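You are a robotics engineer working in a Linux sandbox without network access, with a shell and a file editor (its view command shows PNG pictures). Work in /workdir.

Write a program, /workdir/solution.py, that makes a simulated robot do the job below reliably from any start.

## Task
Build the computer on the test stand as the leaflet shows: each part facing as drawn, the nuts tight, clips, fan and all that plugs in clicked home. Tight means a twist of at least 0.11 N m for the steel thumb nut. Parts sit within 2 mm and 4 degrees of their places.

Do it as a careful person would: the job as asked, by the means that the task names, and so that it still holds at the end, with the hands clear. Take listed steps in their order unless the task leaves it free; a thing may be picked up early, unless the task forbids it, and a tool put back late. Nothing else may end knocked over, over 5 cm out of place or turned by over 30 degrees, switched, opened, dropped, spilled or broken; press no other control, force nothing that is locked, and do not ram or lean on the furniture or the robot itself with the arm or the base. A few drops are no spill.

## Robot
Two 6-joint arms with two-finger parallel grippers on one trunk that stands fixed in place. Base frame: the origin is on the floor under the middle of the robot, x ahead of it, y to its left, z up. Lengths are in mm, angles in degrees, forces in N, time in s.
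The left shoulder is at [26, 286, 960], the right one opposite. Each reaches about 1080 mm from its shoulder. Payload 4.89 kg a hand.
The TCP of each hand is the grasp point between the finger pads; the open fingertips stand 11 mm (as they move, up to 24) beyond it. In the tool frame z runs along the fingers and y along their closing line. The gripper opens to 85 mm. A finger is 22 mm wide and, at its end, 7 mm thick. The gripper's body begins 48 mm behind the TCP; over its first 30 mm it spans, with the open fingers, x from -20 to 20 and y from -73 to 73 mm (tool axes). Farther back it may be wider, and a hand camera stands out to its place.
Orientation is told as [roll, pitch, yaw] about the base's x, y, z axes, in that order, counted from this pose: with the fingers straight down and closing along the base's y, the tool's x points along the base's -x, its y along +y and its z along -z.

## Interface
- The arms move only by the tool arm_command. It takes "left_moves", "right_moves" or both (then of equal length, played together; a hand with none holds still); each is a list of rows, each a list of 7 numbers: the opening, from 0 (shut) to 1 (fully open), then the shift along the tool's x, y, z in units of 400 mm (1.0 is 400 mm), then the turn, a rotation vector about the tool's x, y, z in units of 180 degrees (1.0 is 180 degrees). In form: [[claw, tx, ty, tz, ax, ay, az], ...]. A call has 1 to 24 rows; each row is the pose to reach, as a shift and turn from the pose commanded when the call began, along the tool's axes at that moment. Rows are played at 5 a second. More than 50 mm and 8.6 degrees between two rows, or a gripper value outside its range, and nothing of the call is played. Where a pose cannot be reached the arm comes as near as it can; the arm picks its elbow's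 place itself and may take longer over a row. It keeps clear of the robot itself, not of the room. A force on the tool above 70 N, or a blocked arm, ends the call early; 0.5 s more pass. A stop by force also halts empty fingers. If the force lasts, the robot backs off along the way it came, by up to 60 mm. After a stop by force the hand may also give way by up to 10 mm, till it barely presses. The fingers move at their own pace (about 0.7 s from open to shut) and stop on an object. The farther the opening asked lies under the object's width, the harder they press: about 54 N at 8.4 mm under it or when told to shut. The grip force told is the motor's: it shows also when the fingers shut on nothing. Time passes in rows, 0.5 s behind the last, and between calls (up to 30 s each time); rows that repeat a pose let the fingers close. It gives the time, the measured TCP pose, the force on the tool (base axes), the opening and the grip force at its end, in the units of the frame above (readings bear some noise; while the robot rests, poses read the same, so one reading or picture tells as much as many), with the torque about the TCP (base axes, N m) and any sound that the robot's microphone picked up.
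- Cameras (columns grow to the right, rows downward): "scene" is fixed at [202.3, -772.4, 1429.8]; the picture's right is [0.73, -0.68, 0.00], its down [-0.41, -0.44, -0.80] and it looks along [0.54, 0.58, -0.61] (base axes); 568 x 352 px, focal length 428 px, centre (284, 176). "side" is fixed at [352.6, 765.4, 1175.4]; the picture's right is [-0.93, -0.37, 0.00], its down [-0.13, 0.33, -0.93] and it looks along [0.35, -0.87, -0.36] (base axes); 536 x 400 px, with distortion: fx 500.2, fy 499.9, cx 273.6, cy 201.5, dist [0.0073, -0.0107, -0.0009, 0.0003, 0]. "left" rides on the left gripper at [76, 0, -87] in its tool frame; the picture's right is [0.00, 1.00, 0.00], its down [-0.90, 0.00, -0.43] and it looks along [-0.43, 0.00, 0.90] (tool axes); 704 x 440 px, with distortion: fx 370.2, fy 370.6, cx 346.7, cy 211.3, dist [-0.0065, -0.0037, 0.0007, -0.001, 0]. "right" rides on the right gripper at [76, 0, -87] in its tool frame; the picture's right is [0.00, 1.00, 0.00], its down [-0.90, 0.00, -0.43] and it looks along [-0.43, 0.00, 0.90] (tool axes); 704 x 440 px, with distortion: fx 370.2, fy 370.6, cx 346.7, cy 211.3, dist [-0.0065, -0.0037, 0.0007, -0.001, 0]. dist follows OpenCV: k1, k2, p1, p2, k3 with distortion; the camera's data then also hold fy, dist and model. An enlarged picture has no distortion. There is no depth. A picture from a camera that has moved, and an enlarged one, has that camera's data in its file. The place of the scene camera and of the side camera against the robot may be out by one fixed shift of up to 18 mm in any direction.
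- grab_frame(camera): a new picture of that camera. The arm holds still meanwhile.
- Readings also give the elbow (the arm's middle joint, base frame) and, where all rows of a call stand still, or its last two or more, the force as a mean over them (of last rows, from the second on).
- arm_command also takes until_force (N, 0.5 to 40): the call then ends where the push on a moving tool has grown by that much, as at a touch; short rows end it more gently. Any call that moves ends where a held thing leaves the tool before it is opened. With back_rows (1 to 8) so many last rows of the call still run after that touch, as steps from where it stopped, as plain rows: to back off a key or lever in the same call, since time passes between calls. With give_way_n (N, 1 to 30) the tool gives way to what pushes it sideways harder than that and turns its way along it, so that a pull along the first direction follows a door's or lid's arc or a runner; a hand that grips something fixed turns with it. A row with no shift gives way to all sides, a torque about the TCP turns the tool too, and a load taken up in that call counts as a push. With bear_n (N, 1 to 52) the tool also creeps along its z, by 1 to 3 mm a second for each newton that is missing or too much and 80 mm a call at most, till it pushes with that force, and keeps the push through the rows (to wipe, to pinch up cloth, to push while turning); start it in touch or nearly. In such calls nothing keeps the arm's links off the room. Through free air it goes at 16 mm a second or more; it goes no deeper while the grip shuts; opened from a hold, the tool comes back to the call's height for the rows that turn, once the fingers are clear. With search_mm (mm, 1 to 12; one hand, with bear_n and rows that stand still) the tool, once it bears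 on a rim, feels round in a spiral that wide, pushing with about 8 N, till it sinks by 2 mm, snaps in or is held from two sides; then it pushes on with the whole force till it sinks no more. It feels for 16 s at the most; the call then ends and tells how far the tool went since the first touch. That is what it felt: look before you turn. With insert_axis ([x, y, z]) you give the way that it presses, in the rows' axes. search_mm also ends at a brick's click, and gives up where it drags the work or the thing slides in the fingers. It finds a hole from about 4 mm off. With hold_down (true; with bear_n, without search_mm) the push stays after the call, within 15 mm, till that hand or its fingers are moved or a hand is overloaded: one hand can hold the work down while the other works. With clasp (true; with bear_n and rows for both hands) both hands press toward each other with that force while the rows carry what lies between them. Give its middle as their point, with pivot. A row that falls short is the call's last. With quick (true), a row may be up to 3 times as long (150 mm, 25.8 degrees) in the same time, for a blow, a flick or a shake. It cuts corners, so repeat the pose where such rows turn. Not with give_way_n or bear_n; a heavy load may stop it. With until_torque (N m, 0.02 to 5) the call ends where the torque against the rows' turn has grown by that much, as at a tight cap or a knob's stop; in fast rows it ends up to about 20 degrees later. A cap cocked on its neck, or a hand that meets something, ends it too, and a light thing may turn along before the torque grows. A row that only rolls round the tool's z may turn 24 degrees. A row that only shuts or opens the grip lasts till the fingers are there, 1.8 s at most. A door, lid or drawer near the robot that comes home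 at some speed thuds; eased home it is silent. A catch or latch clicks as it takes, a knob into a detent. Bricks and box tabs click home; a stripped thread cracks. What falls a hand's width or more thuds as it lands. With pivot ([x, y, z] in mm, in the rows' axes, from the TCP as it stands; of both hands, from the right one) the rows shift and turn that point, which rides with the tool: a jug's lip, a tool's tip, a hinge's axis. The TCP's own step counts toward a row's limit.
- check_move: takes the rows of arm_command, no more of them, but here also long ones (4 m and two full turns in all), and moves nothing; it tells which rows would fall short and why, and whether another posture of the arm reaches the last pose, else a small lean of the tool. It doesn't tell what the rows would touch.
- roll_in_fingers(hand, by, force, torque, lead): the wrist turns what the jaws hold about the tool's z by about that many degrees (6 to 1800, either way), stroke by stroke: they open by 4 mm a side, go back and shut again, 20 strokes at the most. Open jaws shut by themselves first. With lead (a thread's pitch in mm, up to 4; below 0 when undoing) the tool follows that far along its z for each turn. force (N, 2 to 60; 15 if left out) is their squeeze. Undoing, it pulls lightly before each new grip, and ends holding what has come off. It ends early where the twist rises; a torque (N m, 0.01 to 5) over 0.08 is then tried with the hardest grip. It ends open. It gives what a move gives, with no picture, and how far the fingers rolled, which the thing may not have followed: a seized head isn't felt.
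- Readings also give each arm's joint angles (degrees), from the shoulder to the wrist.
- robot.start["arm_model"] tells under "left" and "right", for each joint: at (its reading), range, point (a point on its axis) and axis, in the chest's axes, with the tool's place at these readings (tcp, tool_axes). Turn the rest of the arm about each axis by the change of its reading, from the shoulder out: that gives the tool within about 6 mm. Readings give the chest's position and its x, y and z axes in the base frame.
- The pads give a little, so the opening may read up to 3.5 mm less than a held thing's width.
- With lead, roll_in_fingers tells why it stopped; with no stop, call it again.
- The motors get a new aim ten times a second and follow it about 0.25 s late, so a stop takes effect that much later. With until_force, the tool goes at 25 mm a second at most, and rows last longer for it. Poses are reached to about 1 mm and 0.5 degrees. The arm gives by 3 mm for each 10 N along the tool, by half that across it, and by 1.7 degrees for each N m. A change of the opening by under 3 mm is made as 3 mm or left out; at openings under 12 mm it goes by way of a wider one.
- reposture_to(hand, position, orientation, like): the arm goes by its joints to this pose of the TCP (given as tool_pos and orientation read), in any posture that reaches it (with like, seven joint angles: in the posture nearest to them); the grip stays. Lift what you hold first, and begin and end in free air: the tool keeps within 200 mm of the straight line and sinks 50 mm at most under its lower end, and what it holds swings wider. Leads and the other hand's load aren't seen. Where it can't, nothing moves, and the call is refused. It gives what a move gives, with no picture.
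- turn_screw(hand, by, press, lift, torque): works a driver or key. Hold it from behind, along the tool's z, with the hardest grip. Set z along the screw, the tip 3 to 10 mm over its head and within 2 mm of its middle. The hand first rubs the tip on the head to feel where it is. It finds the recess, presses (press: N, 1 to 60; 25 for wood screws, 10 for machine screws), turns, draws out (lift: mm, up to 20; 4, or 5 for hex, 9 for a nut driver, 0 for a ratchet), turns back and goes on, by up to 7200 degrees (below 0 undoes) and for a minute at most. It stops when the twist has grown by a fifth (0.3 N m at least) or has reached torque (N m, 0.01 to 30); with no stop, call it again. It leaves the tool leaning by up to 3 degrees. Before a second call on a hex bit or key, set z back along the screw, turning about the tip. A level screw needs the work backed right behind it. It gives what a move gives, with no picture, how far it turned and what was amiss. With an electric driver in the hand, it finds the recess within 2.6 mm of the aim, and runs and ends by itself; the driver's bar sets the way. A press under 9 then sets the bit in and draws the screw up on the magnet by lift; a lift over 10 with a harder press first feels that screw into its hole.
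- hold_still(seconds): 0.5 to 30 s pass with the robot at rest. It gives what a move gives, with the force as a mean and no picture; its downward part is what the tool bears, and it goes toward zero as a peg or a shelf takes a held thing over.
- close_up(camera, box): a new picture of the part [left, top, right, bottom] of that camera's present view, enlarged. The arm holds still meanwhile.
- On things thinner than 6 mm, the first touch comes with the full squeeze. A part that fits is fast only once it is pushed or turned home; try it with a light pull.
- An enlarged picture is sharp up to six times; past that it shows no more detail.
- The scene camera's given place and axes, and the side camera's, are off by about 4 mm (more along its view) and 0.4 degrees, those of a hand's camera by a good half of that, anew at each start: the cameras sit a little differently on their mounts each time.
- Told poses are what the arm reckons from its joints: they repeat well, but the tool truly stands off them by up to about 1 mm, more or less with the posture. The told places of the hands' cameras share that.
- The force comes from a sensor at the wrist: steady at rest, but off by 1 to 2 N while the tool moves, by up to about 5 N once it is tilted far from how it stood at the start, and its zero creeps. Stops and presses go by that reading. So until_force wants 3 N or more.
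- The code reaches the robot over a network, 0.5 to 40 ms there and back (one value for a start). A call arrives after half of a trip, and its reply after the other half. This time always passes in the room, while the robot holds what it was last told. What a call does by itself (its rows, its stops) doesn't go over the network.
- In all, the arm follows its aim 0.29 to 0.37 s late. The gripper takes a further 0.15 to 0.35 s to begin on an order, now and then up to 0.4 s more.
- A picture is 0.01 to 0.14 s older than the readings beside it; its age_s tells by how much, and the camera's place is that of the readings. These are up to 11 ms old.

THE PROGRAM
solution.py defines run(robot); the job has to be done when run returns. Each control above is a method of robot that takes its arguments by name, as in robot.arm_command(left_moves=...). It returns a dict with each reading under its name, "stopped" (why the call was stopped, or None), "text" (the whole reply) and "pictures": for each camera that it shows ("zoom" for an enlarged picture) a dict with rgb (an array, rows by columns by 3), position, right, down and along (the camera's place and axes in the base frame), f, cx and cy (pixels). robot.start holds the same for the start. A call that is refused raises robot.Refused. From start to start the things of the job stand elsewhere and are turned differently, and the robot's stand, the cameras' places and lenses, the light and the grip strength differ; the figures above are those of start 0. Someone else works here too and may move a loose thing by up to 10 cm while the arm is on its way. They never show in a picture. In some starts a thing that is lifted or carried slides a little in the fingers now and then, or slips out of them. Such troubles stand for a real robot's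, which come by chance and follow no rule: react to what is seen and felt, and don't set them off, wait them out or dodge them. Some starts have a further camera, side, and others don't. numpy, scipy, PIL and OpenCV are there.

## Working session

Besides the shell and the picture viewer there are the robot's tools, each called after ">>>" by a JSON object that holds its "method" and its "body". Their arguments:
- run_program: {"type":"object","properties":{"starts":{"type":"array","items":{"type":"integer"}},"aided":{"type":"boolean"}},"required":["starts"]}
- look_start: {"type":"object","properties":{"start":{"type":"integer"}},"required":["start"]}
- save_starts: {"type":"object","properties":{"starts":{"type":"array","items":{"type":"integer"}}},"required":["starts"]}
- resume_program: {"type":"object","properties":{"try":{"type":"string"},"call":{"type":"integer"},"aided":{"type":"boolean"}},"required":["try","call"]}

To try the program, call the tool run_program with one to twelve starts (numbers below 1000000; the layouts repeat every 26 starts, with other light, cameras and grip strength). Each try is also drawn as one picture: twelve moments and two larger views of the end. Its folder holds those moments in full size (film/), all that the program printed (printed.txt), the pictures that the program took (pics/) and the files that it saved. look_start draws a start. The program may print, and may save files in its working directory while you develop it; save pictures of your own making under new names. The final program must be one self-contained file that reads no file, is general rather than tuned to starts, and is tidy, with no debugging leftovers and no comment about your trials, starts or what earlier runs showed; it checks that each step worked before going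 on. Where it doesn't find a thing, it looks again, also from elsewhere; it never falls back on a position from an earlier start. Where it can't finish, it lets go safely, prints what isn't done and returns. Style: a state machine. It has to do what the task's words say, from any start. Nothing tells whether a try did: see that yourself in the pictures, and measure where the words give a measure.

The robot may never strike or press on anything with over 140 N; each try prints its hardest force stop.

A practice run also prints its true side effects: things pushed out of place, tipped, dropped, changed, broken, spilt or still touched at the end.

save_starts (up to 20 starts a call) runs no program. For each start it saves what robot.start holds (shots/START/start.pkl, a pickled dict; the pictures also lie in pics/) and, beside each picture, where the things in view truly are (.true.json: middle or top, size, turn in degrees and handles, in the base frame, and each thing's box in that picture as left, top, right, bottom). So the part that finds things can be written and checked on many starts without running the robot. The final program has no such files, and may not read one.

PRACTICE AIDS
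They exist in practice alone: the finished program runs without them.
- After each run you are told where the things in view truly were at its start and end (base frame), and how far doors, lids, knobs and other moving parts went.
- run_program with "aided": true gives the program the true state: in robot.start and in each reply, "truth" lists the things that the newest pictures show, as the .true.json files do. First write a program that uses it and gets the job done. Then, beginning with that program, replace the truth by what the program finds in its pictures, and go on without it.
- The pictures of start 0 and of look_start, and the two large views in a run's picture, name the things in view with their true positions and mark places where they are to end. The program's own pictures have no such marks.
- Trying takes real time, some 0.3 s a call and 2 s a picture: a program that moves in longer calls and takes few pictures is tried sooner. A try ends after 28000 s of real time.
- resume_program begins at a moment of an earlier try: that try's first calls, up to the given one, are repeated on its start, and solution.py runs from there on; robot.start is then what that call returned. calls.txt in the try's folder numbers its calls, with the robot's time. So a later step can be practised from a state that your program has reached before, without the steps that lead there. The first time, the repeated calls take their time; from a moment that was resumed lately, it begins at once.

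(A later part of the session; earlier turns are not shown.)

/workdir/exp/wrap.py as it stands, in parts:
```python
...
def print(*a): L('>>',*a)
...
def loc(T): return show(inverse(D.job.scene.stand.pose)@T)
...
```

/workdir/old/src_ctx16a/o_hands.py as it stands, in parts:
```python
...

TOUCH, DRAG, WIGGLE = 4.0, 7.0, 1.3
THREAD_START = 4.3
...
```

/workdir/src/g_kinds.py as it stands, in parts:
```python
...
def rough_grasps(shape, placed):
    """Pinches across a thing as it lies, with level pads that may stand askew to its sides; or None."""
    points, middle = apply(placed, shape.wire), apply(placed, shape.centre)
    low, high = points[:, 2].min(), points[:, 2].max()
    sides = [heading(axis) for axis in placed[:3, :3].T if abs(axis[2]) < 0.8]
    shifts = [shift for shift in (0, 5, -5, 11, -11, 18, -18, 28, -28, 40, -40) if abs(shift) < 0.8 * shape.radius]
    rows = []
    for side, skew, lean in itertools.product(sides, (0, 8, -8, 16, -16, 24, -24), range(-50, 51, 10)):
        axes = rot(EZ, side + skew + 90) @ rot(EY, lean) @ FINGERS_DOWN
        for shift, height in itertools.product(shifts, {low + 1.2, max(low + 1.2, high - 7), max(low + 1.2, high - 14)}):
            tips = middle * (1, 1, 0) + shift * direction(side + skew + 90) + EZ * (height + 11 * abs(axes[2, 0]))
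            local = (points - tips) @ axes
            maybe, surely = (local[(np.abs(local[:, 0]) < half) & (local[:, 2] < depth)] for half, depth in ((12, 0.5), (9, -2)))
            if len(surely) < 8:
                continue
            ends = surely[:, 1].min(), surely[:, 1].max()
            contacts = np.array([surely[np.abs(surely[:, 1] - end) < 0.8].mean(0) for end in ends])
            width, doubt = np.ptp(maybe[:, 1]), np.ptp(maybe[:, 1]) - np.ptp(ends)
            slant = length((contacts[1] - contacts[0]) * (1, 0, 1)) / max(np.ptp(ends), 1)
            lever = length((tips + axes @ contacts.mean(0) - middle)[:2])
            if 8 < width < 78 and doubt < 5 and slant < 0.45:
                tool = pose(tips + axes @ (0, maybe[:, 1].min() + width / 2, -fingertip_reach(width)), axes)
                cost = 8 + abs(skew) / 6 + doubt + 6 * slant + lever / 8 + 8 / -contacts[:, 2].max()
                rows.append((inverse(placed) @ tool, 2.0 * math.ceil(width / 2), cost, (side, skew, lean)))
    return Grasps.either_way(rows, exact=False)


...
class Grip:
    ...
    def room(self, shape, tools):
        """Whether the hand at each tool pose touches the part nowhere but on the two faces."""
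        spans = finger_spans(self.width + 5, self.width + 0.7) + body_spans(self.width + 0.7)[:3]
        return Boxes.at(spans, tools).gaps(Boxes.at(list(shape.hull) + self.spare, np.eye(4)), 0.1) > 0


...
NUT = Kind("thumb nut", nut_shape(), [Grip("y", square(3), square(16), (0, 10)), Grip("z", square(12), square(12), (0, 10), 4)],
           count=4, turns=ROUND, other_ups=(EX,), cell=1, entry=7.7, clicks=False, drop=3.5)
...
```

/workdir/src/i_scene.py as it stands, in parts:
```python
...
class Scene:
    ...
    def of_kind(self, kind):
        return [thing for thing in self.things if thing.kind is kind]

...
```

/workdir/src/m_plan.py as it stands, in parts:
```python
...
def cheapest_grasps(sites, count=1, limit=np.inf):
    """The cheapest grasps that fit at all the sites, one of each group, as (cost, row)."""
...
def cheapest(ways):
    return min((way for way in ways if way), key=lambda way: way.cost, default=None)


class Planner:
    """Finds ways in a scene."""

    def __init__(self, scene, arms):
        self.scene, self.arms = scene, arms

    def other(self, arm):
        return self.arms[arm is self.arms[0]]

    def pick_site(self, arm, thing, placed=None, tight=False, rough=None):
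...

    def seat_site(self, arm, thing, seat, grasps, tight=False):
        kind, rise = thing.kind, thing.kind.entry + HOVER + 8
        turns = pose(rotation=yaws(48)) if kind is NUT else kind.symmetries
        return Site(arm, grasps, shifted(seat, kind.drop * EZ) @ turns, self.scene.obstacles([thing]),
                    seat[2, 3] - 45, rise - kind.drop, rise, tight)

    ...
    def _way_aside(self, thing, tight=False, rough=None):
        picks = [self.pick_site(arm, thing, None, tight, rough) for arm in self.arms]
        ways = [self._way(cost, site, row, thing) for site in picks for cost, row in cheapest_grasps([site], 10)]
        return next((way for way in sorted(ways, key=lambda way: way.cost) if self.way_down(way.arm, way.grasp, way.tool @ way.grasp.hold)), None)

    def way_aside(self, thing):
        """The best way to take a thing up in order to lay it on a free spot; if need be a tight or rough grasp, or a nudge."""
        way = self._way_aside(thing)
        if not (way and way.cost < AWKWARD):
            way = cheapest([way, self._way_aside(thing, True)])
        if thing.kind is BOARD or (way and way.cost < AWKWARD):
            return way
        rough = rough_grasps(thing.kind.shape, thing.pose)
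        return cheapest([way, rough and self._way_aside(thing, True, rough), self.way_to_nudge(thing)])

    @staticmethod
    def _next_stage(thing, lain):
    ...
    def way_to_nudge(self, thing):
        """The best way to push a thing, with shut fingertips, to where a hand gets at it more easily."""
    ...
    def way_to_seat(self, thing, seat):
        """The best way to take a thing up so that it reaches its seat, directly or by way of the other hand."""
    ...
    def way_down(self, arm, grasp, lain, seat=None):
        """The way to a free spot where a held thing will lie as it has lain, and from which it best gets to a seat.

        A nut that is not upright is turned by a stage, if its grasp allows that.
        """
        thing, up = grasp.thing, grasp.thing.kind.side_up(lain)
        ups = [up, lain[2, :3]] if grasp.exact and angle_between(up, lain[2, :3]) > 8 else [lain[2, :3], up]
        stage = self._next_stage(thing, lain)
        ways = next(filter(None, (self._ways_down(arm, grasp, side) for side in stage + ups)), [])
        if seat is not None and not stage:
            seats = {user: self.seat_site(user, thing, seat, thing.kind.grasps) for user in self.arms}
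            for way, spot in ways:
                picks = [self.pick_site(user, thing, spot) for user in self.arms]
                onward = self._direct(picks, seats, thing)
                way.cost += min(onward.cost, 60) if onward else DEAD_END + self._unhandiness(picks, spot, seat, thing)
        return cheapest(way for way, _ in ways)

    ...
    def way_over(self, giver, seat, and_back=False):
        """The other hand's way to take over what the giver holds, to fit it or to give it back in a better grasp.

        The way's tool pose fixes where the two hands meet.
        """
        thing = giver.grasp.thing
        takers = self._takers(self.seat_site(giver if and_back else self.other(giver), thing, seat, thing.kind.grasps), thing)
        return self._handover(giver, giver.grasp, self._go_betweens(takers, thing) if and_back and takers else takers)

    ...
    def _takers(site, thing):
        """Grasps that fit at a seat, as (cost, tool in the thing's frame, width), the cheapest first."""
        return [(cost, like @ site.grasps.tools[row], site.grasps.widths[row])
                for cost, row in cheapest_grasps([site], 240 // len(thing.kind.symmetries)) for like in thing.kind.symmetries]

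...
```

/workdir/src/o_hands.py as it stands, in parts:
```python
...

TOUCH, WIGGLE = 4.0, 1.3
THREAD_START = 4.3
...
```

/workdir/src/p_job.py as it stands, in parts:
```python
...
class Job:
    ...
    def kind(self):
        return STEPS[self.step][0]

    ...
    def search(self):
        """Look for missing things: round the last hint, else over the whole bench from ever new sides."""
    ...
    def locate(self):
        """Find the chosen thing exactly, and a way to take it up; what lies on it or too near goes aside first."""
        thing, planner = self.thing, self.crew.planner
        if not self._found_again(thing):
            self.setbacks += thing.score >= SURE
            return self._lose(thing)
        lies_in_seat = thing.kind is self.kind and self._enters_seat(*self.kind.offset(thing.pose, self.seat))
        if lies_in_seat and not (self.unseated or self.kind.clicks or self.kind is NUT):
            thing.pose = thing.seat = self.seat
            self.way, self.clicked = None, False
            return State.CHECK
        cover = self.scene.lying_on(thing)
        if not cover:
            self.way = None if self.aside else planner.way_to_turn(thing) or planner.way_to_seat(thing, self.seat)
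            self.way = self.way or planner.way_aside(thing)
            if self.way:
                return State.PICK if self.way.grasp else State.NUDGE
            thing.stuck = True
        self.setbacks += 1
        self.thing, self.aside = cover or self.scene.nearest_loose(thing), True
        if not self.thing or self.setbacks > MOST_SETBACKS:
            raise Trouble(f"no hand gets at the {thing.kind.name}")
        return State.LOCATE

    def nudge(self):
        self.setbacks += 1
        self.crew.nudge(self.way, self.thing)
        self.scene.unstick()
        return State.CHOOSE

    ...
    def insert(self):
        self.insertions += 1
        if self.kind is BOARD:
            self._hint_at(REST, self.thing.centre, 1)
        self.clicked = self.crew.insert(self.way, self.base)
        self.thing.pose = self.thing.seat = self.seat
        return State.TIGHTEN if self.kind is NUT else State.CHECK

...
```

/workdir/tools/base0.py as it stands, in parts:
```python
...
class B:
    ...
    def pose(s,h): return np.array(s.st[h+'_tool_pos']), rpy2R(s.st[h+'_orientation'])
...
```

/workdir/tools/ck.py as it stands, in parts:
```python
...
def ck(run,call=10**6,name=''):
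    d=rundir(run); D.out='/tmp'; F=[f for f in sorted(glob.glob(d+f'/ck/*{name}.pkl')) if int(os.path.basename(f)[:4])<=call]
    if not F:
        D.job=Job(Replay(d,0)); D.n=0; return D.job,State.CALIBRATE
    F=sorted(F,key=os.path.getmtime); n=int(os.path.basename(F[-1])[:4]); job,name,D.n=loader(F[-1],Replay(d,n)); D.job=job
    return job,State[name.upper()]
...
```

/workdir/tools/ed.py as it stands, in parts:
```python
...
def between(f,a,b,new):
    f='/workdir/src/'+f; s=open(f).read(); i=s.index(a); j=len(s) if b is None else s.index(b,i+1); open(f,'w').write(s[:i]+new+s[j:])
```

```bash
cd /workdir; diff old/src_ctx16a/g_kinds.py src/g_kinds.py; diff old/src_ctx16a/m_plan.py src/m_plan.py; grep -n -i -B3 -A25 "def nudge" old/src_ctx16a/o_hands.py; grep -n -i -A28 "def way_to_drag" old/src_ctx11/m_plan.py;  grep -n -i -A22 "def drag" old/src_ctx11/o_hands.py; grep -h -A6 "DRAG" runs/0*/log.txt | grep "DRAG\|relocate\|feel" | cut -c1-150 | head -60
```

```text
61,62c61,62
< def nudges(shape, placed, on_top):
<     """Shut fingertips ready to move a thing that lies over the origin along x: behind it to push, or on its top to drag."""
---
> def nudges(shape, placed):
>     """Shut fingertips behind a thing that lies over the origin, ready to push it along x."""
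65d64
<     farthest = points[length(points[:, :2]).argmax()] * (1, 1, 0)
70d68
<         lowest_edge, raised = 6 * np.clip(3 * x_up, -1, 1), 11 * abs(x_up) + 9 * abs(y_up)
72,79c70,73
<         if on_top:
<             corner = lowest_edge * axes[:, 0] + 6 * np.clip(3 * y_up, -1, 1) * axes[:, 1]
<             choices = [((corner + share * farthest) * (1, 1, 0) + (height - 1 + raised) * EZ, 8 + tilt / 4 + 20 * abs(share))
<                        for share in (0, 0.35, -0.35)]
<         else:
<             choices = [(vec(rear - 2.5 - 11 * abs(x_ahead) - 12 * abs(y_ahead) - overhang, lowest_edge * x_aside, 0.5 + raised),
<                         8 * (1 - abs(y_ahead)) + 12 * abs(x_up) + overhang / 2)]
<         for tips, cost in choices * bool(tilt or not azimuth):
---
>         tips = vec(rear - 2.5 - 11 * abs(x_ahead) - 12 * abs(y_ahead) - overhang, 6 * x_aside * np.clip(3 * x_up, -1, 1),
>                    0.5 + 11 * abs(x_up) + 9 * abs(y_up))
>         if tilt or not azimuth:
>             cost = 8 * (1 - abs(y_ahead)) + 12 * abs(x_up) + overhang / 2
91c91
<     seats tells that it ends in the part's seat; shift is by how much the fingertips then move the part, from behind or on_top.
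---
>     seats tells that it ends in the part's seat; shift is by how much the fingertips then push the part.
94,96c94,95
<     def __init__(self, cost, arm, tool, grasp, seats=False, shift=None, on_top=False):
<         self.cost, self.arm, self.tool, self.grasp = cost, arm, tool, grasp
<         self.seats, self.shift, self.on_top = seats, shift, on_top
---
>     def __init__(self, cost, arm, tool, grasp, seats=False, shift=None):
>         self.cost, self.arm, self.tool, self.grasp, self.seats, self.shift = cost, arm, tool, grasp, seats, shift
193c192
<         """The best way to push or drag a thing, with shut fingertips, to where a hand gets at it more easily."""
---
>         """The best way to push a thing, with shut fingertips, to where a hand gets at it more easily."""
196,199c195,197
<         shifts = sorted(self._free_shifts(thing), key=lambda choice: choice[0])
<         for (onward, shift), on_top in itertools.product(shifts, (False, True)):
<             if ways and onward / 2 + 10 + 2 * on_top > cheapest(ways).cost:
<                 continue
---
>         for onward, shift in sorted(self._free_shifts(thing), key=lambda choice: choice[0]):
>             if ways and onward / 2 + 10 > cheapest(ways).cost:
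>                 break
201c199
<             tips, stroke = nudges(thing.kind.shape, inverse(frame) @ thing.pose, on_top), shift + 4 * unit(shift)
---
>             pushers, stroke = nudges(thing.kind.shape, inverse(frame) @ thing.pose), shift + 4 * unit(shift)
203c201
<                 sites = [Site(arm, tips, shifted(frame, share * stroke)[None], obstacles, foot[2], 0, 25, True) for share in (0, 0.33, 0.67, 1)]
---
>                 sites = [Site(arm, pushers, shifted(frame, share * stroke)[None], obstacles, foot[2], 0, 25, True) for share in (0, 0.33, 0.67, 1)]
205,206c203
<                 ways += [Way(6 + onward / 2 + cost / 4, arm, sites[0].tool(row), None, shift=stroke, on_top=on_top)
<                          for cost, row in cheapest_grasps(sites)]
---
>                 ways += [Way(6 + onward / 2 + cost / 4, arm, sites[0].tool(row), None, shift=stroke) for cost, row in cheapest_grasps(sites)]
144-            raise Trouble(f"the {kind.name} did not come along")
145-        thing.failed_grasps.pop()
146-
147:    def nudge(self, way, thing):
148-        """Set shut fingertips down behind a thing or on it, and move it over what it lies on."""
149-        arm, ahead = way.arm, unit(way.shift)
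150-        thing.failed_grasps.append(way.tool)
151-        self.travel(arm, backed(way.tool, 25), 0)
152-        arm.settle(backed(way.tool, 22))
153-        if arm.feel(backed(way.tool, -6 if way.on_top else -0.5), TOUCH, 3):
154-            tips = apply(arm.pose, fingertip_reach(0) * EZ)
155-            arm.follow([arm.bearing(arm.pose, tips, -DRAG * EZ) if way.on_top else shifted(arm.pose, EZ)] * 2)
156-        start = arm.pose[:3, 3]
157-        arm.feel(shifted(arm.aim, way.shift), 12 + DRAG * way.on_top)
158-        thing.pose, thing.exact = shifted(thing.pose, max((arm.pose[:3, 3] - start) @ ahead - 4, 0) * ahead), False
159-        arm.draw_back(EZ if way.on_top else -ahead, 4)
160-        arm.draw_back(-arm.aim[:3, 2], 25)
161-
162-    def still_holds(self, arm):
163-        """Whether a hand has its thing; the opening tells, but for thin things, which have to be seen."""
164-        grasp, kind = arm.grasp, arm.grasp.thing.kind
165-        if arm.opening > 1.5 or grasp.width > 5:
166-            return arm.opening > 1.5
167-        views = [arm.look(apply(arm.held_pose, kind.shape.centre), kind.shape.radius + 10)]
168-        return self._fit_held(arm.pose, grasp, views, ())[0] > POSSIBLE
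169-
170-    def put_down(self, way):
171-        arm, thing = way.arm, way.grasp.thing
172-        self.travel(arm, shifted(way.tool, 18 * EZ))
164:    def way_to_drag(self, thing):
165-        """The best way to draw a thing, under shut fingertips, to where a hand gets at it more easily."""
166-        points = apply(thing.pose, thing.kind.shape.wire)
167-        top = points[points[:, 2] > points[:, 2].max() - 2.5].mean(0)
168-        ways = []
169-        for onward, shift in sorted(self._free_shifts(thing), key=lambda choice: choice[0])[:3]:
170-            for arm, (extra, point) in itertools.product(self.arms, enumerate([top, thing.centre * (1, 1, 0) + top[2] * EZ])):
171-                start, end = (self._leaning_site(arm, thing, place, 0.0, range(0, 51, 10), [0], [0], 24) for place in (point, point + shift))
172-                costs = (start.costs + end.costs) / 4 + onward / 2 + 6 + extra + 3 * len(thing.failed_grasps)
173-                if np.isfinite(costs.min()):
174-                    ways.append(Way(costs.min(), arm, start.tools.reshape(-1, 4, 4)[costs.argmin()], None, shift=shift))
175-        return cheapest(ways)
176-
177-    def way_to_seat(self, thing, seat):
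178-        """The best way to take a thing up so that it reaches its seat, directly or by way of the other hand."""
179-        picks = [self.pick_site(arm, thing) for arm in self.arms]
180-        seats = {arm: self.seat_site(arm, thing, seat, thing.kind.grasps) for arm in self.arms}
181-        best = self._direct(picks, seats, thing)
182-        if thing.kind is BOARD or (best and best.cost < AWKWARD):
183-            return best
184-        for pick in picks:
185-            givers = cheapest_grasps([pick], 70)
186-            takers = self._takers(seats[self.other(pick.arm)], thing) if givers else []
187-            for cost, row in givers:
188-                if not takers or (best and cost + takers[0][0] + 4 > best.cost):
189-                    break
190-                way = self._way(cost, pick, row, thing)
191-                meeting = self._handover(pick.arm, way.grasp, takers, best.cost - cost if best else np.inf)
192-                if meeting:
140:    def drag(self, way, thing):
141-        """Press shut fingertips on a thing and draw it over the bench."""
142-        arm = way.arm
143-        thing.failed_grasps.append(way.tool)
144-        self.travel(arm, shifted(way.tool, 14 * EZ), 0)
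145-        if arm.feel(shifted(way.tool, (self.scene.level + 1.5 - fingertip_heights(way.tool, 0)) * EZ), TOUCH, 3):
146-            start = arm.bearing(arm.pose, apply(arm.pose, fingertip_reach(0) * EZ), -DRAG_PUSH * EZ)
147-            arm.follow([start] * 2)
148-            arm.feel(shifted(start, way.shift), 3 * DRAG_PUSH)
149-            thing.pose = shifted(thing.pose, (arm.pose[:3, 3] - start[:3, 3]) * (1, 1, 0))
150-        thing.exact = False
151-        arm.draw_back(EZ, 25)
152-
153-    def still_holds(self, arm):
154-        """Whether a hand has its thing; the opening tells, but for thin things, which have to be seen."""
155-        grasp, kind = arm.grasp, arm.grasp.thing.kind
156-        if arm.opening > 1.5 or grasp.width > 7:
157-            return arm.opening > 1.5
158-        views = [arm.look(apply(arm.held_pose, kind.shape.centre), kind.shape.radius + 10)]
159-        return self._fit_held(arm.pose, grasp, views, ())[0] > POSSIBLE
160-
161-    def put_down(self, way):
162-        arm, thing = way.arm, way.grasp.thing
[965] DRAG beeper step 17 t=2275 cpu=64 
[967]   feel {'until_force': 4.0} True [0.1 0.1 7.8] F [ 1.2  0.6 -0.1]
[969]   feel {'until_force': 21.0} False [-0.7 -0.7  0.3] F [ 1.3  0.6 -0.5]
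[975]   relocate beeper False 0.64 [-152.8   48.6    8.3][101.9 -72.6  76.5] moved [0. 0. 0.] err 
[985] DRAG beeper step 17 t=2323 cpu=68 
[987]   feel {'until_force': 4.0} True [-0.1 -0.2  8.7] F [0.7 0.4 0.1]
[989]   feel {'until_force': 21.0} False [ 0.6  0.1 -0.2] F [ 1.1  0.3 -0.4]
[995]   relocate beeper False 0.67 [-153.2   48.5    7.5][112.4 -79.5  67. ] moved [0. 0. 0.] err 
[1005] DRAG beeper step 17 t=2370 cpu=71 
[1007]   feel {'until_force': 4.0} True [ 0.1 -0.2  8.7] F [ 1.1 -0.2  0. ]
[1009]   feel {'until_force': 21.0} False [ 0.7 -0.3  0. ] F [ 1.3  0.  -0.4]
[1015]   relocate beeper False 0.58 [-151.5   45.2    7.4][ 32.2 -87.8 148.2] moved [0. 0. 0.] err 
[1025] DRAG beeper step 17 t=2416 cpu=75 
[1027]   feel {'until_force': 4.0} True [0.  0.5 8.3] F [0.2 0.3 0.6]
[1029]   feel {'until_force': 21.0} False [0.3 0.2 0.3] F [ 1.  -0.2 -0.7]
[1035]   relocate beeper False 0.56 [-151.3   41.5    7.6][ -70.8  -83.8 -106.6] moved [0. 0. 0.] err 
[1045] DRAG beeper step 17 t=2463 cpu=79 
[1047]   feel {'until_force': 4.0} True [-0.1  0.1  8.6] F [0.3 0.5 0.6]
[1049]   feel {'until_force': 21.0} False [-0.   0.   0.1] F [ 1.3  0.1 -0.7]
[1055]   relocate beeper False 0.55 [-171.    41.9    7.5][ -73.   -79.7 -103.4] moved [0. 0. 0.] err 
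[1065] DRAG beeper step 17 t=2508 cpu=82 
[1067]   feel {'until_force': 4.0} True [-0.2 -0.4  8.8] F [ 0.9 -0.2 -0.6]
[1069]   feel {'until_force': 21.0} False [0.2 0.  0.4] F [ 1.  -0.2 -1. ]
[1075]   relocate beeper False 0.61 [-170.4   39.1    7.2][-86.  -67.3 -90.1] moved [0. 0. 0.] err 
[93] DRAG graphics card step 0 t=184 cpu=25 
[95]   feel {'until_force': 4.0} True [ 0.6  0.  37. ] F [ 0.8 -1.5  2.3]
[97]   feel {'until_force': 21.0} False [-0.3 -0.3 -0.2] F [ 1.  -0.7  0.8]
[102]   relocate graphics card True 0.43 [ 121.1 -137.3    9.8][68.6  0.5 84.2] moved [21.3 -6.4 -1.4] err 
[156] DRAG power module step 0 t=321 cpu=27 
[159]   feel {'until_force': 4.0} True [ 0.1 -0.4 13.6] F [-0.4 -0.1  1.8]
[161]   feel {'until_force': 21.0} False [ 0.4 -0.2  2.3] F [ 2.2 -0.9  6. ]
[166]   relocate power module True 0.51 [121.4  64.3   9.2][-172.6  -78.8   -8.1] moved [ 3.5 -1.  -1.9] err 
[839] DRAG power module step 13 t=1998 cpu=45 
[842]   feel {'until_force': 4.0} True [ 0.  -0.4  8.7] F [0.1 0.3 0.6]
[844]   feel {'until_force': 21.0} False [-0.4  0.4 -0.4] F [-0.1 -0.1  0. ]
[849]   relocate power module False 0.58 [302.6 175.4   6.8][ 177.4  -84.5 -103.1] moved [0. 0. 0.] err 
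[859] DRAG power module step 13 t=2047 cpu=47 
[862]   feel {'until_force': 4.0} True [-0.1 -0.5  8.8] F [-0.3  0.   1.1]
[864]   feel {'until_force': 21.0} False [ 0.5 -0.1 -0.1] F [ 0.  -0.2 -0.1]
[869]   relocate power module False 0.56 [303.1 176.2   7.2][ 177.3  -84.4 -103.1] moved [0. 0. 0.] err 
[879] DRAG power module step 13 t=2096 cpu=49 
[882]   feel {'until_force': 4.0} True [-0.6  0.2  8.8] F [-1.  -0.2  0.9]
[884]   feel {'until_force': 21.0} False [-0.6  0.3 -0.2] F [ 0.1  0.  -0.2]
[889]   relocate power module False 0.55 [302.7 175.5   6.4][ 177.   -84.5 -102.6] moved [0. 0. 0.] err 
[899] DRAG power module step 13 t=2145 cpu=51 
[902]   feel {'until_force': 4.0} True [-0.   0.1  8.5] F [-0.9 -0.4  0.6]
[904]   feel {'until_force': 21.0} False [-0.1  0.9 -0.2] F [-0.2 -0.3 -0.1]
[909]   relocate power module False 0.56 [302.  175.5   7.4][ 178.2  -84.4 -103.9] moved [0. 0. 0.] err 
[919] DRAG power module step 13 t=2194 cpu=53 
[922]   feel {'until_force': 4.0} True [-0.1 -0.3  8.6] F [-0.9 -0.5  1.4]
[924]   feel {'until_force': 21.0} False [-0.4 -0.5 -0.2] F [ 0.1 -0.5  0. ]
[929]   relocate power module False 0.57 [303.5 175.5   6.7][ 177.6  -84.4 -103.4] moved [0. 0. 0.] err 
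[939] DRAG power module step 13 t=2243 cpu=55 
[942]   feel {'until_force': 4.0} True [0.2 0.  8.7] F [-0.8 -0.1  1. ]
[944]   feel {'until_force': 21.0} False [1.1 0.8 0.2] F [-0.5 -0.4 -0.3]
[949]   relocate power module False 0.59 [302.1 176.8   7.1][ 177.4  -84.5 -103.1] moved [0. 0. 0.] err 
[959] DRAG power module step 13 t=2292 cpu=57 
[962]   feel {'until_force': 4.0} True [-0.3 -0.5  8.7] F [-1.1  0.3  0.7]
[964]   feel {'until_force': 21.0} False [-0.1 -0.8 -0.6] F [-0.4  0.  -0.2]
[127] DRAG beeper step 0 t=268 cpu=32 
```

```bash
cd /workdir; cat src/j_arm.py; cat tools/t_plan.py | cut -c1-220
```

```text
# ----------------------------------------------------------------------------
# One arm with its hand and camera.
# ----------------------------------------------------------------------------

FULL_OPENING = 85.0
JOINT_MARGIN = 3.0
ROWS_A_CALL = 24
APPROACH = 40.0


class Trouble(Exception):
    """A step did not work; the state machine looks again and tries anew."""


def camera_pose(picture):
    axes = np.column_stack([picture["right"], picture["down"], picture["along"]])
    return pose(picture["position"], Rotation.from_matrix(axes).as_matrix())


class Grasp:
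    """How a hand holds a thing: the thing's pose in the tool's frame, and the width between the pads."""

    def __init__(self, thing, hold, width, exact=True):
        self.thing, self.hold, self.width, self.exact = thing, hold, width, exact


class Arm:
    """Keeps the commanded pose (aim), the last readings, the camera's calibration and the hand's grasp."""

    def __init__(self, robot, name):
        start = robot.start
        self.robot, self.name = robot, name
        self.kinematics = Kinematics(start["arm_model"][name], pose(start["chest position"], np.array(start["chest axes"]).T))
        self._read(start)
        self.aim, self.asked = self.pose, min(self.opening, FULL_OPENING)
        picture = start["pictures"][name]
        self.told_mount = self.mount = inverse(self.pose) @ camera_pose(picture)
        self.focal, self.centre = picture["f"], vec(picture["cx"], picture["cy"])
        self.size = vec(*picture["rgb"].shape[1::-1])
        self.gain = np.ones(3, np.float32)
        self.grasp = None
        self.snaps = 0

    def _read(self, reply):
        angles = Rotation.from_euler("xyz", reply[self.name + "_orientation"], degrees=True)
        self.pose = pose(reply[self.name + "_tool_pos"], angles.as_matrix() @ FINGERS_DOWN)
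        self.force = vec(*reply[self.name + "_ft_force"])
        self.opening = reply[self.name + "_opening"]

    @property
    def posture(self):
        return self.kinematics.solve(self.aim)

    @property
    def held_pose(self):
        return self.pose @ self.grasp.hold

    def reaches(self, tools):
        return self.kinematics.ease(tools) >= JOINT_MARGIN

    def boxes(self, postures, opening, grasp=None):
        """Boxes round arm, hand and what a grasp holds, tagged by posture."""
        postures = np.reshape(postures, (-1, 6))
        tools = self.kinematics.forward(postures)
        groups = [link_boxes(self.kinematics, postures), Boxes.at(finger_spans(opening) + body_spans(opening), tools)]
        return Boxes.joined(groups + ([Boxes.at(grasp.thing.kind.shape.hull, tools @ grasp.hold)] if grasp else []))

    def fingers(self):
        """The fingers as they stand, as bodies that may hide things."""
        return [(pad_shape(self.opening), self.pose), (finger_shape(self.opening), self.pose)]

    def hand(self):
        """The same with knuckles and palm, as the other camera sees them."""
        return self.fingers() + [(Shape([box(*spans, FINGER_GREY) for spans in body_spans(self.opening)[:3]]), self.pose)]

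    def play(self, poses, openings=None, **options):
        """Go through poses, one a row, with one opening for all or one for each.  Gives the reason of a stop."""
        openings = np.clip(np.broadcast_to(self.asked if openings is None else openings, len(poses)), 0, FULL_OPENING)
        for first in range(0, len(poses), ROWS_A_CALL):
            piece = slice(first, first + ROWS_A_CALL)
            steps = inverse(self.aim) @ np.array(poses[piece])
            turns = Rotation.from_matrix(steps[:, :3, :3]).as_rotvec(degrees=True)
            rows = np.column_stack([openings[piece] / FULL_OPENING, steps[:, :3, 3] / 400, turns / 180])
            reply = self.robot.arm_command(**{self.name + "_moves": rows.tolist()}, **options)
            self._read(reply)
            self.asked = float(openings[piece][-1])
            self.snaps += "snap" in reply["text"] or "click" in reply["text"]
            if reply["stopped"]:
                self.aim = self._aim_at_stop(reply["stopped"], [self.aim, *poses[piece]])
                return reply["stopped"]
            last = poses[piece][-1]
            self.aim = pose(last[:3, 3], rot_from_vector(rot_vector(last)))
        return None

    def _aim_at_stop(self, reason, poses):
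        """The commanded pose after a stop: the measured one, or as far along the row's line as the tool got."""
        row = re.search(r"row (\d+).*row's line", reason)
        for end in range(int(row[1]) if row else 0, 0, -1):
            way = poses[end][:3, 3] - poses[end - 1][:3, 3]
            if length(way) > 0.1:
                aim = shifted(poses[end], unit(way) * ((self.pose[:3, 3] - poses[end][:3, 3]) @ unit(way)))
                return aim if max(distance(aim, self.pose)) < 1 else self.pose
        return self.pose

    def follow(self, poses, openings=None):
        """Go through poses where nothing should stop the arm."""
        stop = self.play(poses, openings)
        if stop:
            raise Trouble(f"the {self.name} arm was stopped: {stop}")

    def arrive(self, poses, openings=None):
        """Go through poses in free air and come to rest at the last."""
        openings = np.broadcast_to(self.asked if openings is None else openings, len(poses))
        self.follow(list(poses) + [poses[-1]] * 2, np.r_[openings, openings[-1], openings[-1]])
        shift, turn = distance(self.pose, self.aim)
        if shift > 0.75 or turn > 0.45:
            self.aim = self.pose
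        if shift > 16 or turn > 6:
            raise Trouble(f"the {self.name} arm fell short")

    def go(self, goal, step=15.0, opening=None):
        """Go straight to a pose."""
        self.arrive(line_of_poses(self.aim, goal, step, 6), opening)

    def settle(self, goal):
        """Go straight to a pose, as exactly as the arm's steps allow."""
        for _ in range(3):
            self.go(goal, 10)
            if self.aim is not self.pose:
                return
        if max(distance(self.pose, goal)) > 4:
            raise Trouble(f"the {self.name} arm does not settle")

    def feel(self, goal, force, step=4.0):
        """Go straight toward a pose until the push has grown by a force.  Tells whether it touched."""
        return self.play(line_of_poses(self.aim, goal, step, 2) + [goal], until_force=force) is not None

    def set_opening(self, opening):
        self.follow([self.aim] * 4, opening)

    def grips(self, width, exact=True):
        """Whether the fingers stand as they would on a thing of that width; one that lay askew may have turned."""
        return (width if exact else 0.7 * width) - 5 < self.opening < width + 2.5

    def let_go(self, opening):
        """Open the fingers and draw them back."""
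        if self.grasp:
            thing = self.grasp.thing
            thing.pose, thing.held, thing.exact, self.grasp = self.held_pose, False, False, None
        self.set_opening(opening)
        self.draw_back(-self.aim[:3, 2], APPROACH)

    def draw_back(self, way, most):
        """Go along a direction by up to so many mm, as far as the arm reaches."""
        steps = shifted(self.aim, way * np.arange(1.0, most + 1)[:, None])
        reached = np.logical_and.accumulate(self.kinematics.ease(steps) > 1)
        if reached.any():
            goal = steps[reached][-1]
            first = blend(self.aim, goal, 0.1)
            self.follow([first] + line_of_poses(first, goal, 8, 6) + [goal] * 2)

    def bearing(self, tool, point, force):
        """The aim with which the arm, giving at wrist and shoulder, stays at a pose while it bears on a point with a force."""
        along, shoulder = tool[:3, 2], self.kinematics.base
        at_wrist, at_shoulder = (np.cross(point - pivot, force) / 1000 for pivot in (tool[:3, 3], shoulder))
        aim = pose(tool[:3, 3] + 0.145 * (force + along * (force @ along)), rot_from_vector(1.7 * at_wrist) @ tool[:3, :3])
        return turned(aim, unit(at_shoulder), 0.023 * length(at_shoulder), shoulder + 90 * EZ)

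    def look(self, point=None, half=None):
        """An undistorted picture: the whole view, or enlarged to about half (mm) above and below a point."""
        low, extent = vec(0, 0), self.size
        if half is not None:
            local = apply(inverse(self.pose @ self.mount), point)
            depth = max(local[2], 30.0)
            extent = self.size * float(np.clip(2 * self.focal * half / depth / self.size[1], 1 / 6, 1))
            low = np.clip(self.centre + self.focal * local[:2] / depth - extent / 2, 0, self.size - extent)
        corners = [int(round(v)) for v in (*low, *(low + extent))]
        picture = self.robot.close_up(camera=self.name, box=corners)["pictures"]["zoom"]
        self.pose = camera_pose(picture) @ inverse(self.told_mount)
        view = View(picture["rgb"], picture["f"], (picture["cx"], picture["cy"]), self.pose @ self.mount, self.gain)
        view.tool, view.blockers = self.pose, self.fingers()
        return view
from lib import *
import os
class R: pass
K={k.name:k for k in PARTS+FIXTURES}
def arms_of(s):
    r=R(); r.start=pickle.load(open(f'/workdir/shots/{s}/start.pkl','rb')); return [Arm(r,n) for n in('left','right')]
def txt(w): return 'NONE' if w is None else f"{w.arm.name[0]}{w.cost:.0f}/t{angle_between(w.tool[:3,2],-EZ):.0f}"+(f"/w{w.grasp.width:.0f}" if w.grasp else f" drag{w.shift[:2].round()}")
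import json,glob
def truth_of(s): return [t for f in glob.glob(f'/workdir/shots/{s}/pics/*.true.json') for t in json.load(open(f)) if 'centre' in t]
def scene_of(s):
    B,T=pickle.load(open(f'/workdir/v/scene{s}.pkl','rb')); sc=Scene(B); sc.things+=[Thing(K[n],p,q) for n,p,q in T if n in K]; TR=truth_of(s)
    st=[t for t in TR if 'stand' in t['name']]
    for t in sc.things:
        if t.loose:
            up=t.kind.side_up(t.pose); R_=rot_between(t.pose[:3,:3]@up,EZ); c=t.centre
            m=[x for x in TR if t.kind.name.split()[-1] in x['name'] and length((c-x['centre'])[:2])<14]; t.m=m[0] if m else None
            flat=angle_between(t.pose[:3,:3]@up,EZ)<(28 if t.kind in(STICK,NUT,COOLER,BOARD) else 14)
            if flat and (up[2]<.9 or t.kind not in(MEMORY,CELL,GRAPHICS,NETWORK,DIAGNOSTIC,PROCESSOR)) and t.kind is not BOARD:
                if angle_between(t.pose[:3,:3]@up,EZ)<8 and t.kind in(POWER,NETWORK,DIAGNOSTIC,GRAPHICS,BEEPER): R_=np.eye(3)
                p=pose(c-R_@t.pose[:3,:3]@t.kind.shape.centre,R_@t.pose[:3,:3]); low=apply(p,t.kind.shape.vertices)[:,2].min()-sc.level
                x,y,_=sc.local(c); g=0
                if abs(x)<125 and abs(y)<104: g=6
                for h in sc.things:
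                    if h.kind in(RACK,BLOCK):
                        q=apply(inverse(h.pose),c); sp=h.kind.shape.spans[0]
                        if abs(q[0])<sp[0][1] and abs(q[1])<sp[1][1]: g=sp[2][1]
                t.pose=shifted(p,EZ*(g-low)) if low<g+6 else p
            if t.kind is BOARD:
                p=pose(c-R_@t.pose[:3,:3]@t.kind.shape.centre,R_@t.pose[:3,:3]); t.pose=shifted(p,EZ*(sc.level+29-apply(p,t.kind.shape.centre)[2]))
    return sc
if __name__=='__main__':
  for s in map(int,sys.argv[1:]):
    sc=scene_of(s); B=sc.stand.pose
    arms=arms_of(s); pl=Planner(sc,arms); out=[]; t0=time.process_time()
    def aside(t):
        w=pl.way_aside(t); out.append(f'[aside {t.kind.name[:4]} {txt(w)}'+('' if w else f' {np.round(sc.local(t.centre))}')+']')
        if w: t.pose=pl.way_down(w.arm,w.grasp,w.tool@w.grasp.hold).tool@w.grasp.hold
        return w
    for t in sc.loose_in(Boxes.at([((-128,128),(-108,108),(0,100))],B),sc.of_kind(BOARD)[0]): aside(t)
    board=B@STEPS[0][1]
    for kind,seat in [(BOARD,np.eye(4))]+STEPS[1:]:
        C=[t for t in sc.of_kind(kind) if t.loose]
        if not C: out.append(kind.name+' missing'); continue
        t=C[0]; o=sc.lying_on(t)
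        if o: aside(o)
        t1=time.process_time(); w=pl.way_to_seat(t,board@seat); x=kind.name[:4]+':'+txt(w)
        if w:
            d=pl.way_in(w.arm,w.grasp,board@seat)
            if d is None or d.cost>26:
                w.arm.grasp=w.grasp; h=pl.way_over(w.arm,board@seat); w.arm.grasp=None; x+='>'+txt(h)
                d=h and pl.way_in(h.arm,h.grasp,board@seat)
            x+='>t%.0f'%angle_between(d.tool[:3,2],-EZ) if d else '>NONE'
        else:
            x+=' aside '+txt(pl.way_aside(t))
            for a in arms:
                r=[]
                for site in (pl.pick_site(a,t),pl.seat_site(a,t,board@seat,kind.grasps)):
                    n=np.isfinite(site.costs.min(1)).sum()
                    for c in np.array_split(np.arange(len(site.checked)),200): site.check(c)
                    r.append(f'{n}>{np.isfinite(site.costs.min(1)).sum()}')
                x+=f' {a.name[0]}'+','.join(r)
            o=sc.nearest_loose(t)
            x+=f' T{t.m and (t.m["centre"][2]-740,t.m["tilt"])} at{np.round(sc.local(t.centre))}up{np.round(t.pose[2,:3],1)} near {o and o.kind.name[:4]}'
        t.pose=board@seat; t.seat=seat
        if kind is NUT: x+=' s'+str(min(((round(c),a.name[0],st,round(float(angle_between(T[:3,2],-EZ)))) for a in arms for c,T,st in [pl.strokes(a,t)] if c<999),default=None))
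        dt=time.process_time()-t1; out.append(x+(f' ({dt:.0f}s)' if dt>9 else ''))
    print(s,f'{time.process_time()-t0:.0f}s',' | '.join(o for o in out if 'aside NONE' in o or re.search('aside .... NONE|>NONE|sNone|s\\)',o) or (':NONE' in o and o[:4] not in('cool','beep'))),flush=True)
```

```bash
cd /workdir; python - <<'EOF'
import glob,re,collections
S=collections.defaultdict(list)
for d in sorted(glob.glob('runs/04[0129]_start*')):
    L=open(d+'/log.txt').read().split('\n'); last=None
    for i,l in enumerate(L):
        m=re.search(r'way_(aside|to_seat|to_turn) ([lr])(\d+)/t(\d+)(/w(\d+)(R?))?',l)
        if m: last=m
        m2=re.search(r'\] (PICK|NUDGE) (.*) step',l)
        if m2 and last:
            j=i+1
            while j<len(L) and not re.search(r'\] [A-Z_]{4,} ',L[j].replace('] STOP','').replace('] FORCED','')): j+=1
            tr=[x for x in L[i:j] if '>> ' in x]
            ok=not tr or 'forced' in tr[0] 
            if tr and 'no longer' in tr[0]: continue
            typ='nudge' if m2[1]=='NUDGE' else 'rough' if last[7] else 'exact'
            c=int(last[3])
            S[typ,min(c//6*6,36) if last[1]=='aside' else -1].append(ok)
            if typ=='rough': print(d[5:].replace('start',''),l.split()[0],m2[2][:8],c,'t'+last[4],'w'+last[6],'ok' if ok else tr[0].split('>> ')[1][6:32],end=' | ')
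print()
for k in sorted(S): print(k,len(S[k]),sum(S[k]))
EOF
```

```text
040_41 [805] power mo 18 t30 w36 ok | 040_45 [828] thumb nu 25 t0 w18 the fingers did not shut o | 041_48 [907] power mo 16 t20 w36 ok | 041_51 [916] network  23 t40 w40 there is no clear way for  | 041_51 [922] network  24 t40 w48 ok | 042_12 [520] power mo 19 t20 w36 ok | 042_19 [813] graphics 15 t0 w12 ok | 042_3 [887] coin cel 26 t20 w32 the fingers did not shut o | 042_3 [920] coin cel 25 t0 w32 ok | 042_9 [607] power mo 22 t40 w38 ok | 042_9 [961] coin cel 15 t0 w32 ok | 042_9 [978] coin cel 16 t0 w32 ok | 049_56 [145] power mo 23 t20 w54 the fingers did not shut o | 049_56 [158] power mo 16 t20 w16 the fingers did not shut o | 049_56 [171] power mo 21 t30 w16 the fingers met something  | 049_56 [184] power mo 22 t30 w18 the fingers met something  | 049_56 [199] power mo 25 t30 w16 the fingers met something  | 049_56 [212] power mo 29 t40 w18 the fingers met something  | 049_56 [228] power mo 28 t30 w18 the fingers met something  | 049_56 [241] power mo 29 t30 w20 the fingers met something  | 049_56 [263] power mo 18 t30 w18 the fingers did not shut o | 049_56 [277] power mo 21 t30 w16 the fingers met something  | 049_56 [290] power mo 23 t40 w18 the fingers met something  | 049_56 [304] power mo 38 t40 w20 the fingers met something  | 049_56 [317] power mo 44 t40 w20 the fingers met something  | 049_56 [332] power mo 44 t40 w20 the fingers met something  | 049_56 [346] power mo 54 t40 w20 the fingers met something  | 049_56 [359] power mo 57 t40 w20 the fingers met something  | 049_61 [796] power mo 21 t40 w38 ok | 049_64 [918] power mo 22 t40 w38 ok | 049_65 [738] graphics 18 t20 w58 ok | 
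('exact', -1) 836 762
('exact', 0) 2 2
('exact', 6) 186 182
('exact', 12) 37 28
('exact', 18) 7 5
('exact', 24) 5 3
('nudge', 12) 10 10
('nudge', 18) 16 16
('nudge', 24) 3 3
('nudge', 36) 2 2
('rough', 12) 5 4
('rough', 18) 13 6
('rough', 24) 8 2
('rough', 36) 5 0
```

```bash
cd /workdir; export OMP_NUM_THREADS=1; grep -n "DRAG" old/src_ctx16a/*.py | head -3; cp old/src_ctx16a/g_kinds.py src/g_kinds.py; cp old/src_ctx16a/m_plan.py src/m_plan.py; cat > /tmp/e.py <<'EOF'
import sys; sys.path.insert(0,'tools'); from ed import *
old=open('old/src_ctx16a/o_hands.py').read()
new=old[old.index('    def nudge(self, way, thing):'):old.index('    def still_holds')]
between('o_hands.py','    def nudge(self, way, thing):','    def still_holds',new)
sub('o_hands.py','TOUCH, WIGGLE = 4.0, 1.3','TOUCH, DRAG, WIGGLE = 4.0, 7.0, 1.3')
sub('g_kinds.py','((12, 0.5), (9, -2))','((12, 3), (9, -2))')
sub('m_plan.py','''    def seat_site(self, arm''','''    def seat_sites(self, thing, seat):
        """Each arm's site at a seat; they are tight if no hand has room there, or if the job is pressed."""
        sites = {arm: self.seat_site(arm, thing, seat, thing.kind.grasps) for arm in self.arms}
        if self.pressed or not any(cheapest_grasps([site]) for site in sites.values()):
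            return {arm: self.seat_site(arm, thing, seat, thing.kind.grasps, True) for arm in self.arms}
        return sites

    def seat_site(self, arm''')
sub('m_plan.py','''        seats = {arm: self.seat_site(arm, thing, seat, thing.kind.grasps) for arm in self.arms}
        best = self._direct''','''        seats = self.seat_sites(thing, seat)
        best = self._direct''')
sub('m_plan.py','''seats = {user: self.seat_site(user, thing, seat, thing.kind.grasps) for user in self.arms}''','''seats = self.seat_sites(thing, seat)''')
sub('m_plan.py','''self._takers(self.seat_site(giver if and_back else self.other(giver), thing, seat, thing.kind.grasps), thing)''','''self._takers(self.seat_sites(thing, seat)[giver if and_back else self.other(giver)], thing)''')
sub('m_plan.py','''        self.scene, self.arms = scene, arms

''','''        self.scene, self.arms = scene, arms
        self.pressed = False

''')
sub('m_plan.py','''    """Finds ways in a scene."""''','''    """Finds ways in a scene; when pressed, it makes do with less room."""''')
sub('m_plan.py','''        rough = rough_grasps(thing.kind.shape, thing.pose)
        return cheapest([way, rough and self._way_aside(thing, True, rough), self.way_to_nudge(thing)])''','''        rough = rough_grasps(thing.kind.shape, thing.pose)
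        if rough:
            rough.costs += 4 * len(thing.failed_grasps)
        return cheapest([way, rough and self._way_aside(thing, True, rough), self.way_to_nudge(thing)])''')
sub('p_job.py','''        thing, planner = self.thing, self.crew.planner
        if not self._found_again''','''        thing, planner = self.thing, self.crew.planner
        planner.pressed = self.setbacks >= 8
        if not self._found_again''')
EOF
python /tmp/e.py; cat > /tmp/a.py <<'EOF'
exec(open('/workdir/tools/ck.py').read())
for c in (141,154,167,224,300,1172):
    job,st=ck('049_start56',c,'locate'); sc=job.scene; pl=job.crew.planner; pl.pressed=False; t=job.thing
    if c==141: t.pose=sc.stand.pose@pose((120.4,85.5,13),Rotation.from_euler('xyz',(178.5,-75,-1.2),degrees=True).as_matrix())
    print(c,t.kind.name,loc(t.pose),len(t.failed_grasps)); w=pl.way_aside(t); print('   on top',w and w.on_top)
job,st=ck('049_start59',255,'locate'); pl=job.crew.planner; pl.pressed=False
for n in job.scene.of_kind(NUT):
    if n.loose: pl.way_to_seat(n,job.seat)
EOF
python /tmp/a.py
```

```text
old/src_ctx16a/o_hands.py:7:TOUCH, DRAG, WIGGLE = 4.0, 7.0, 1.3
old/src_ctx16a/o_hands.py:155:            arm.follow([arm.bearing(arm.pose, tips, -DRAG * EZ) if way.on_top else shifted(arm.pose, EZ)] * 2)
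old/src_ctx16a/o_hands.py:157:        arm.feel(shifted(arm.aim, way.shift), 12 + DRAG * way.on_top)
141 power module [120.4  85.5  13. ][178.5 -75.   -1.2] 0
[141]   way_to_nudge r15/t0 shift [-29.   0.   0.] 0.4s
[141]   way_aside r15/t0 shift [-29.   0.   0.] 1.5s
   on top True
154 power module [120.4  85.5  13. ][178.5 -75.   -1.2] 1
[154]   way_to_nudge r15/t0 shift [-29.   0.   0.] 0.4s
[154]   way_aside r15/t0 shift [-29.   0.   0.] 1.1s
   on top True
167 power module [122.3  94.8  10.3][147.7 -80.1  23. ] 2
[167]   way_to_nudge r16/t0 shift [-54.   0.   0.] 0.5s
[167]   way_aside r16/t0 shift [-54.   0.   0.] 1.1s
   on top True
224 power module [120.7  98.6  10.2][-178.3  -78.6   -1.5] 6
[223]   way_to_nudge r16/t12 shift [-54.   0.   0.] 0.6s
[223]   way_aside r16/t12 shift [-54.   0.   0.] 1.0s
   on top True
300 power module [125.5 106.3   9.2][-176.9  -80.4   -3.2] 3
[299]   way_to_nudge r16/t12 shift [-54.   0.   0.] 0.7s
[299]   way_aside r16/t12 shift [-54.   0.   0.] 1.1s
   on top True
1172 power module [125.1 106.3   6.6][-179.9  -84.1    0.1] 0
[1172]   way_to_nudge r17/t12 shift [-54.   0.   0.] 0.6s
[1172]   way_aside r17/t12 shift [-54.   0.   0.] 1.0s
   on top True
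[254]   way_to_seat r24/t25/w16 in part [-4.8  0.  29.4][180.  30. 180.] 1.8s
[254]   way_to_seat r25/t29/w16 in part [-4.8  0.  29.4][180.  30. 180.] 1.8s
[254]   way_to_seat r24/t23/w16 in part [-4.8  0.  29.4][180.  30. 180.] 1.7s
```

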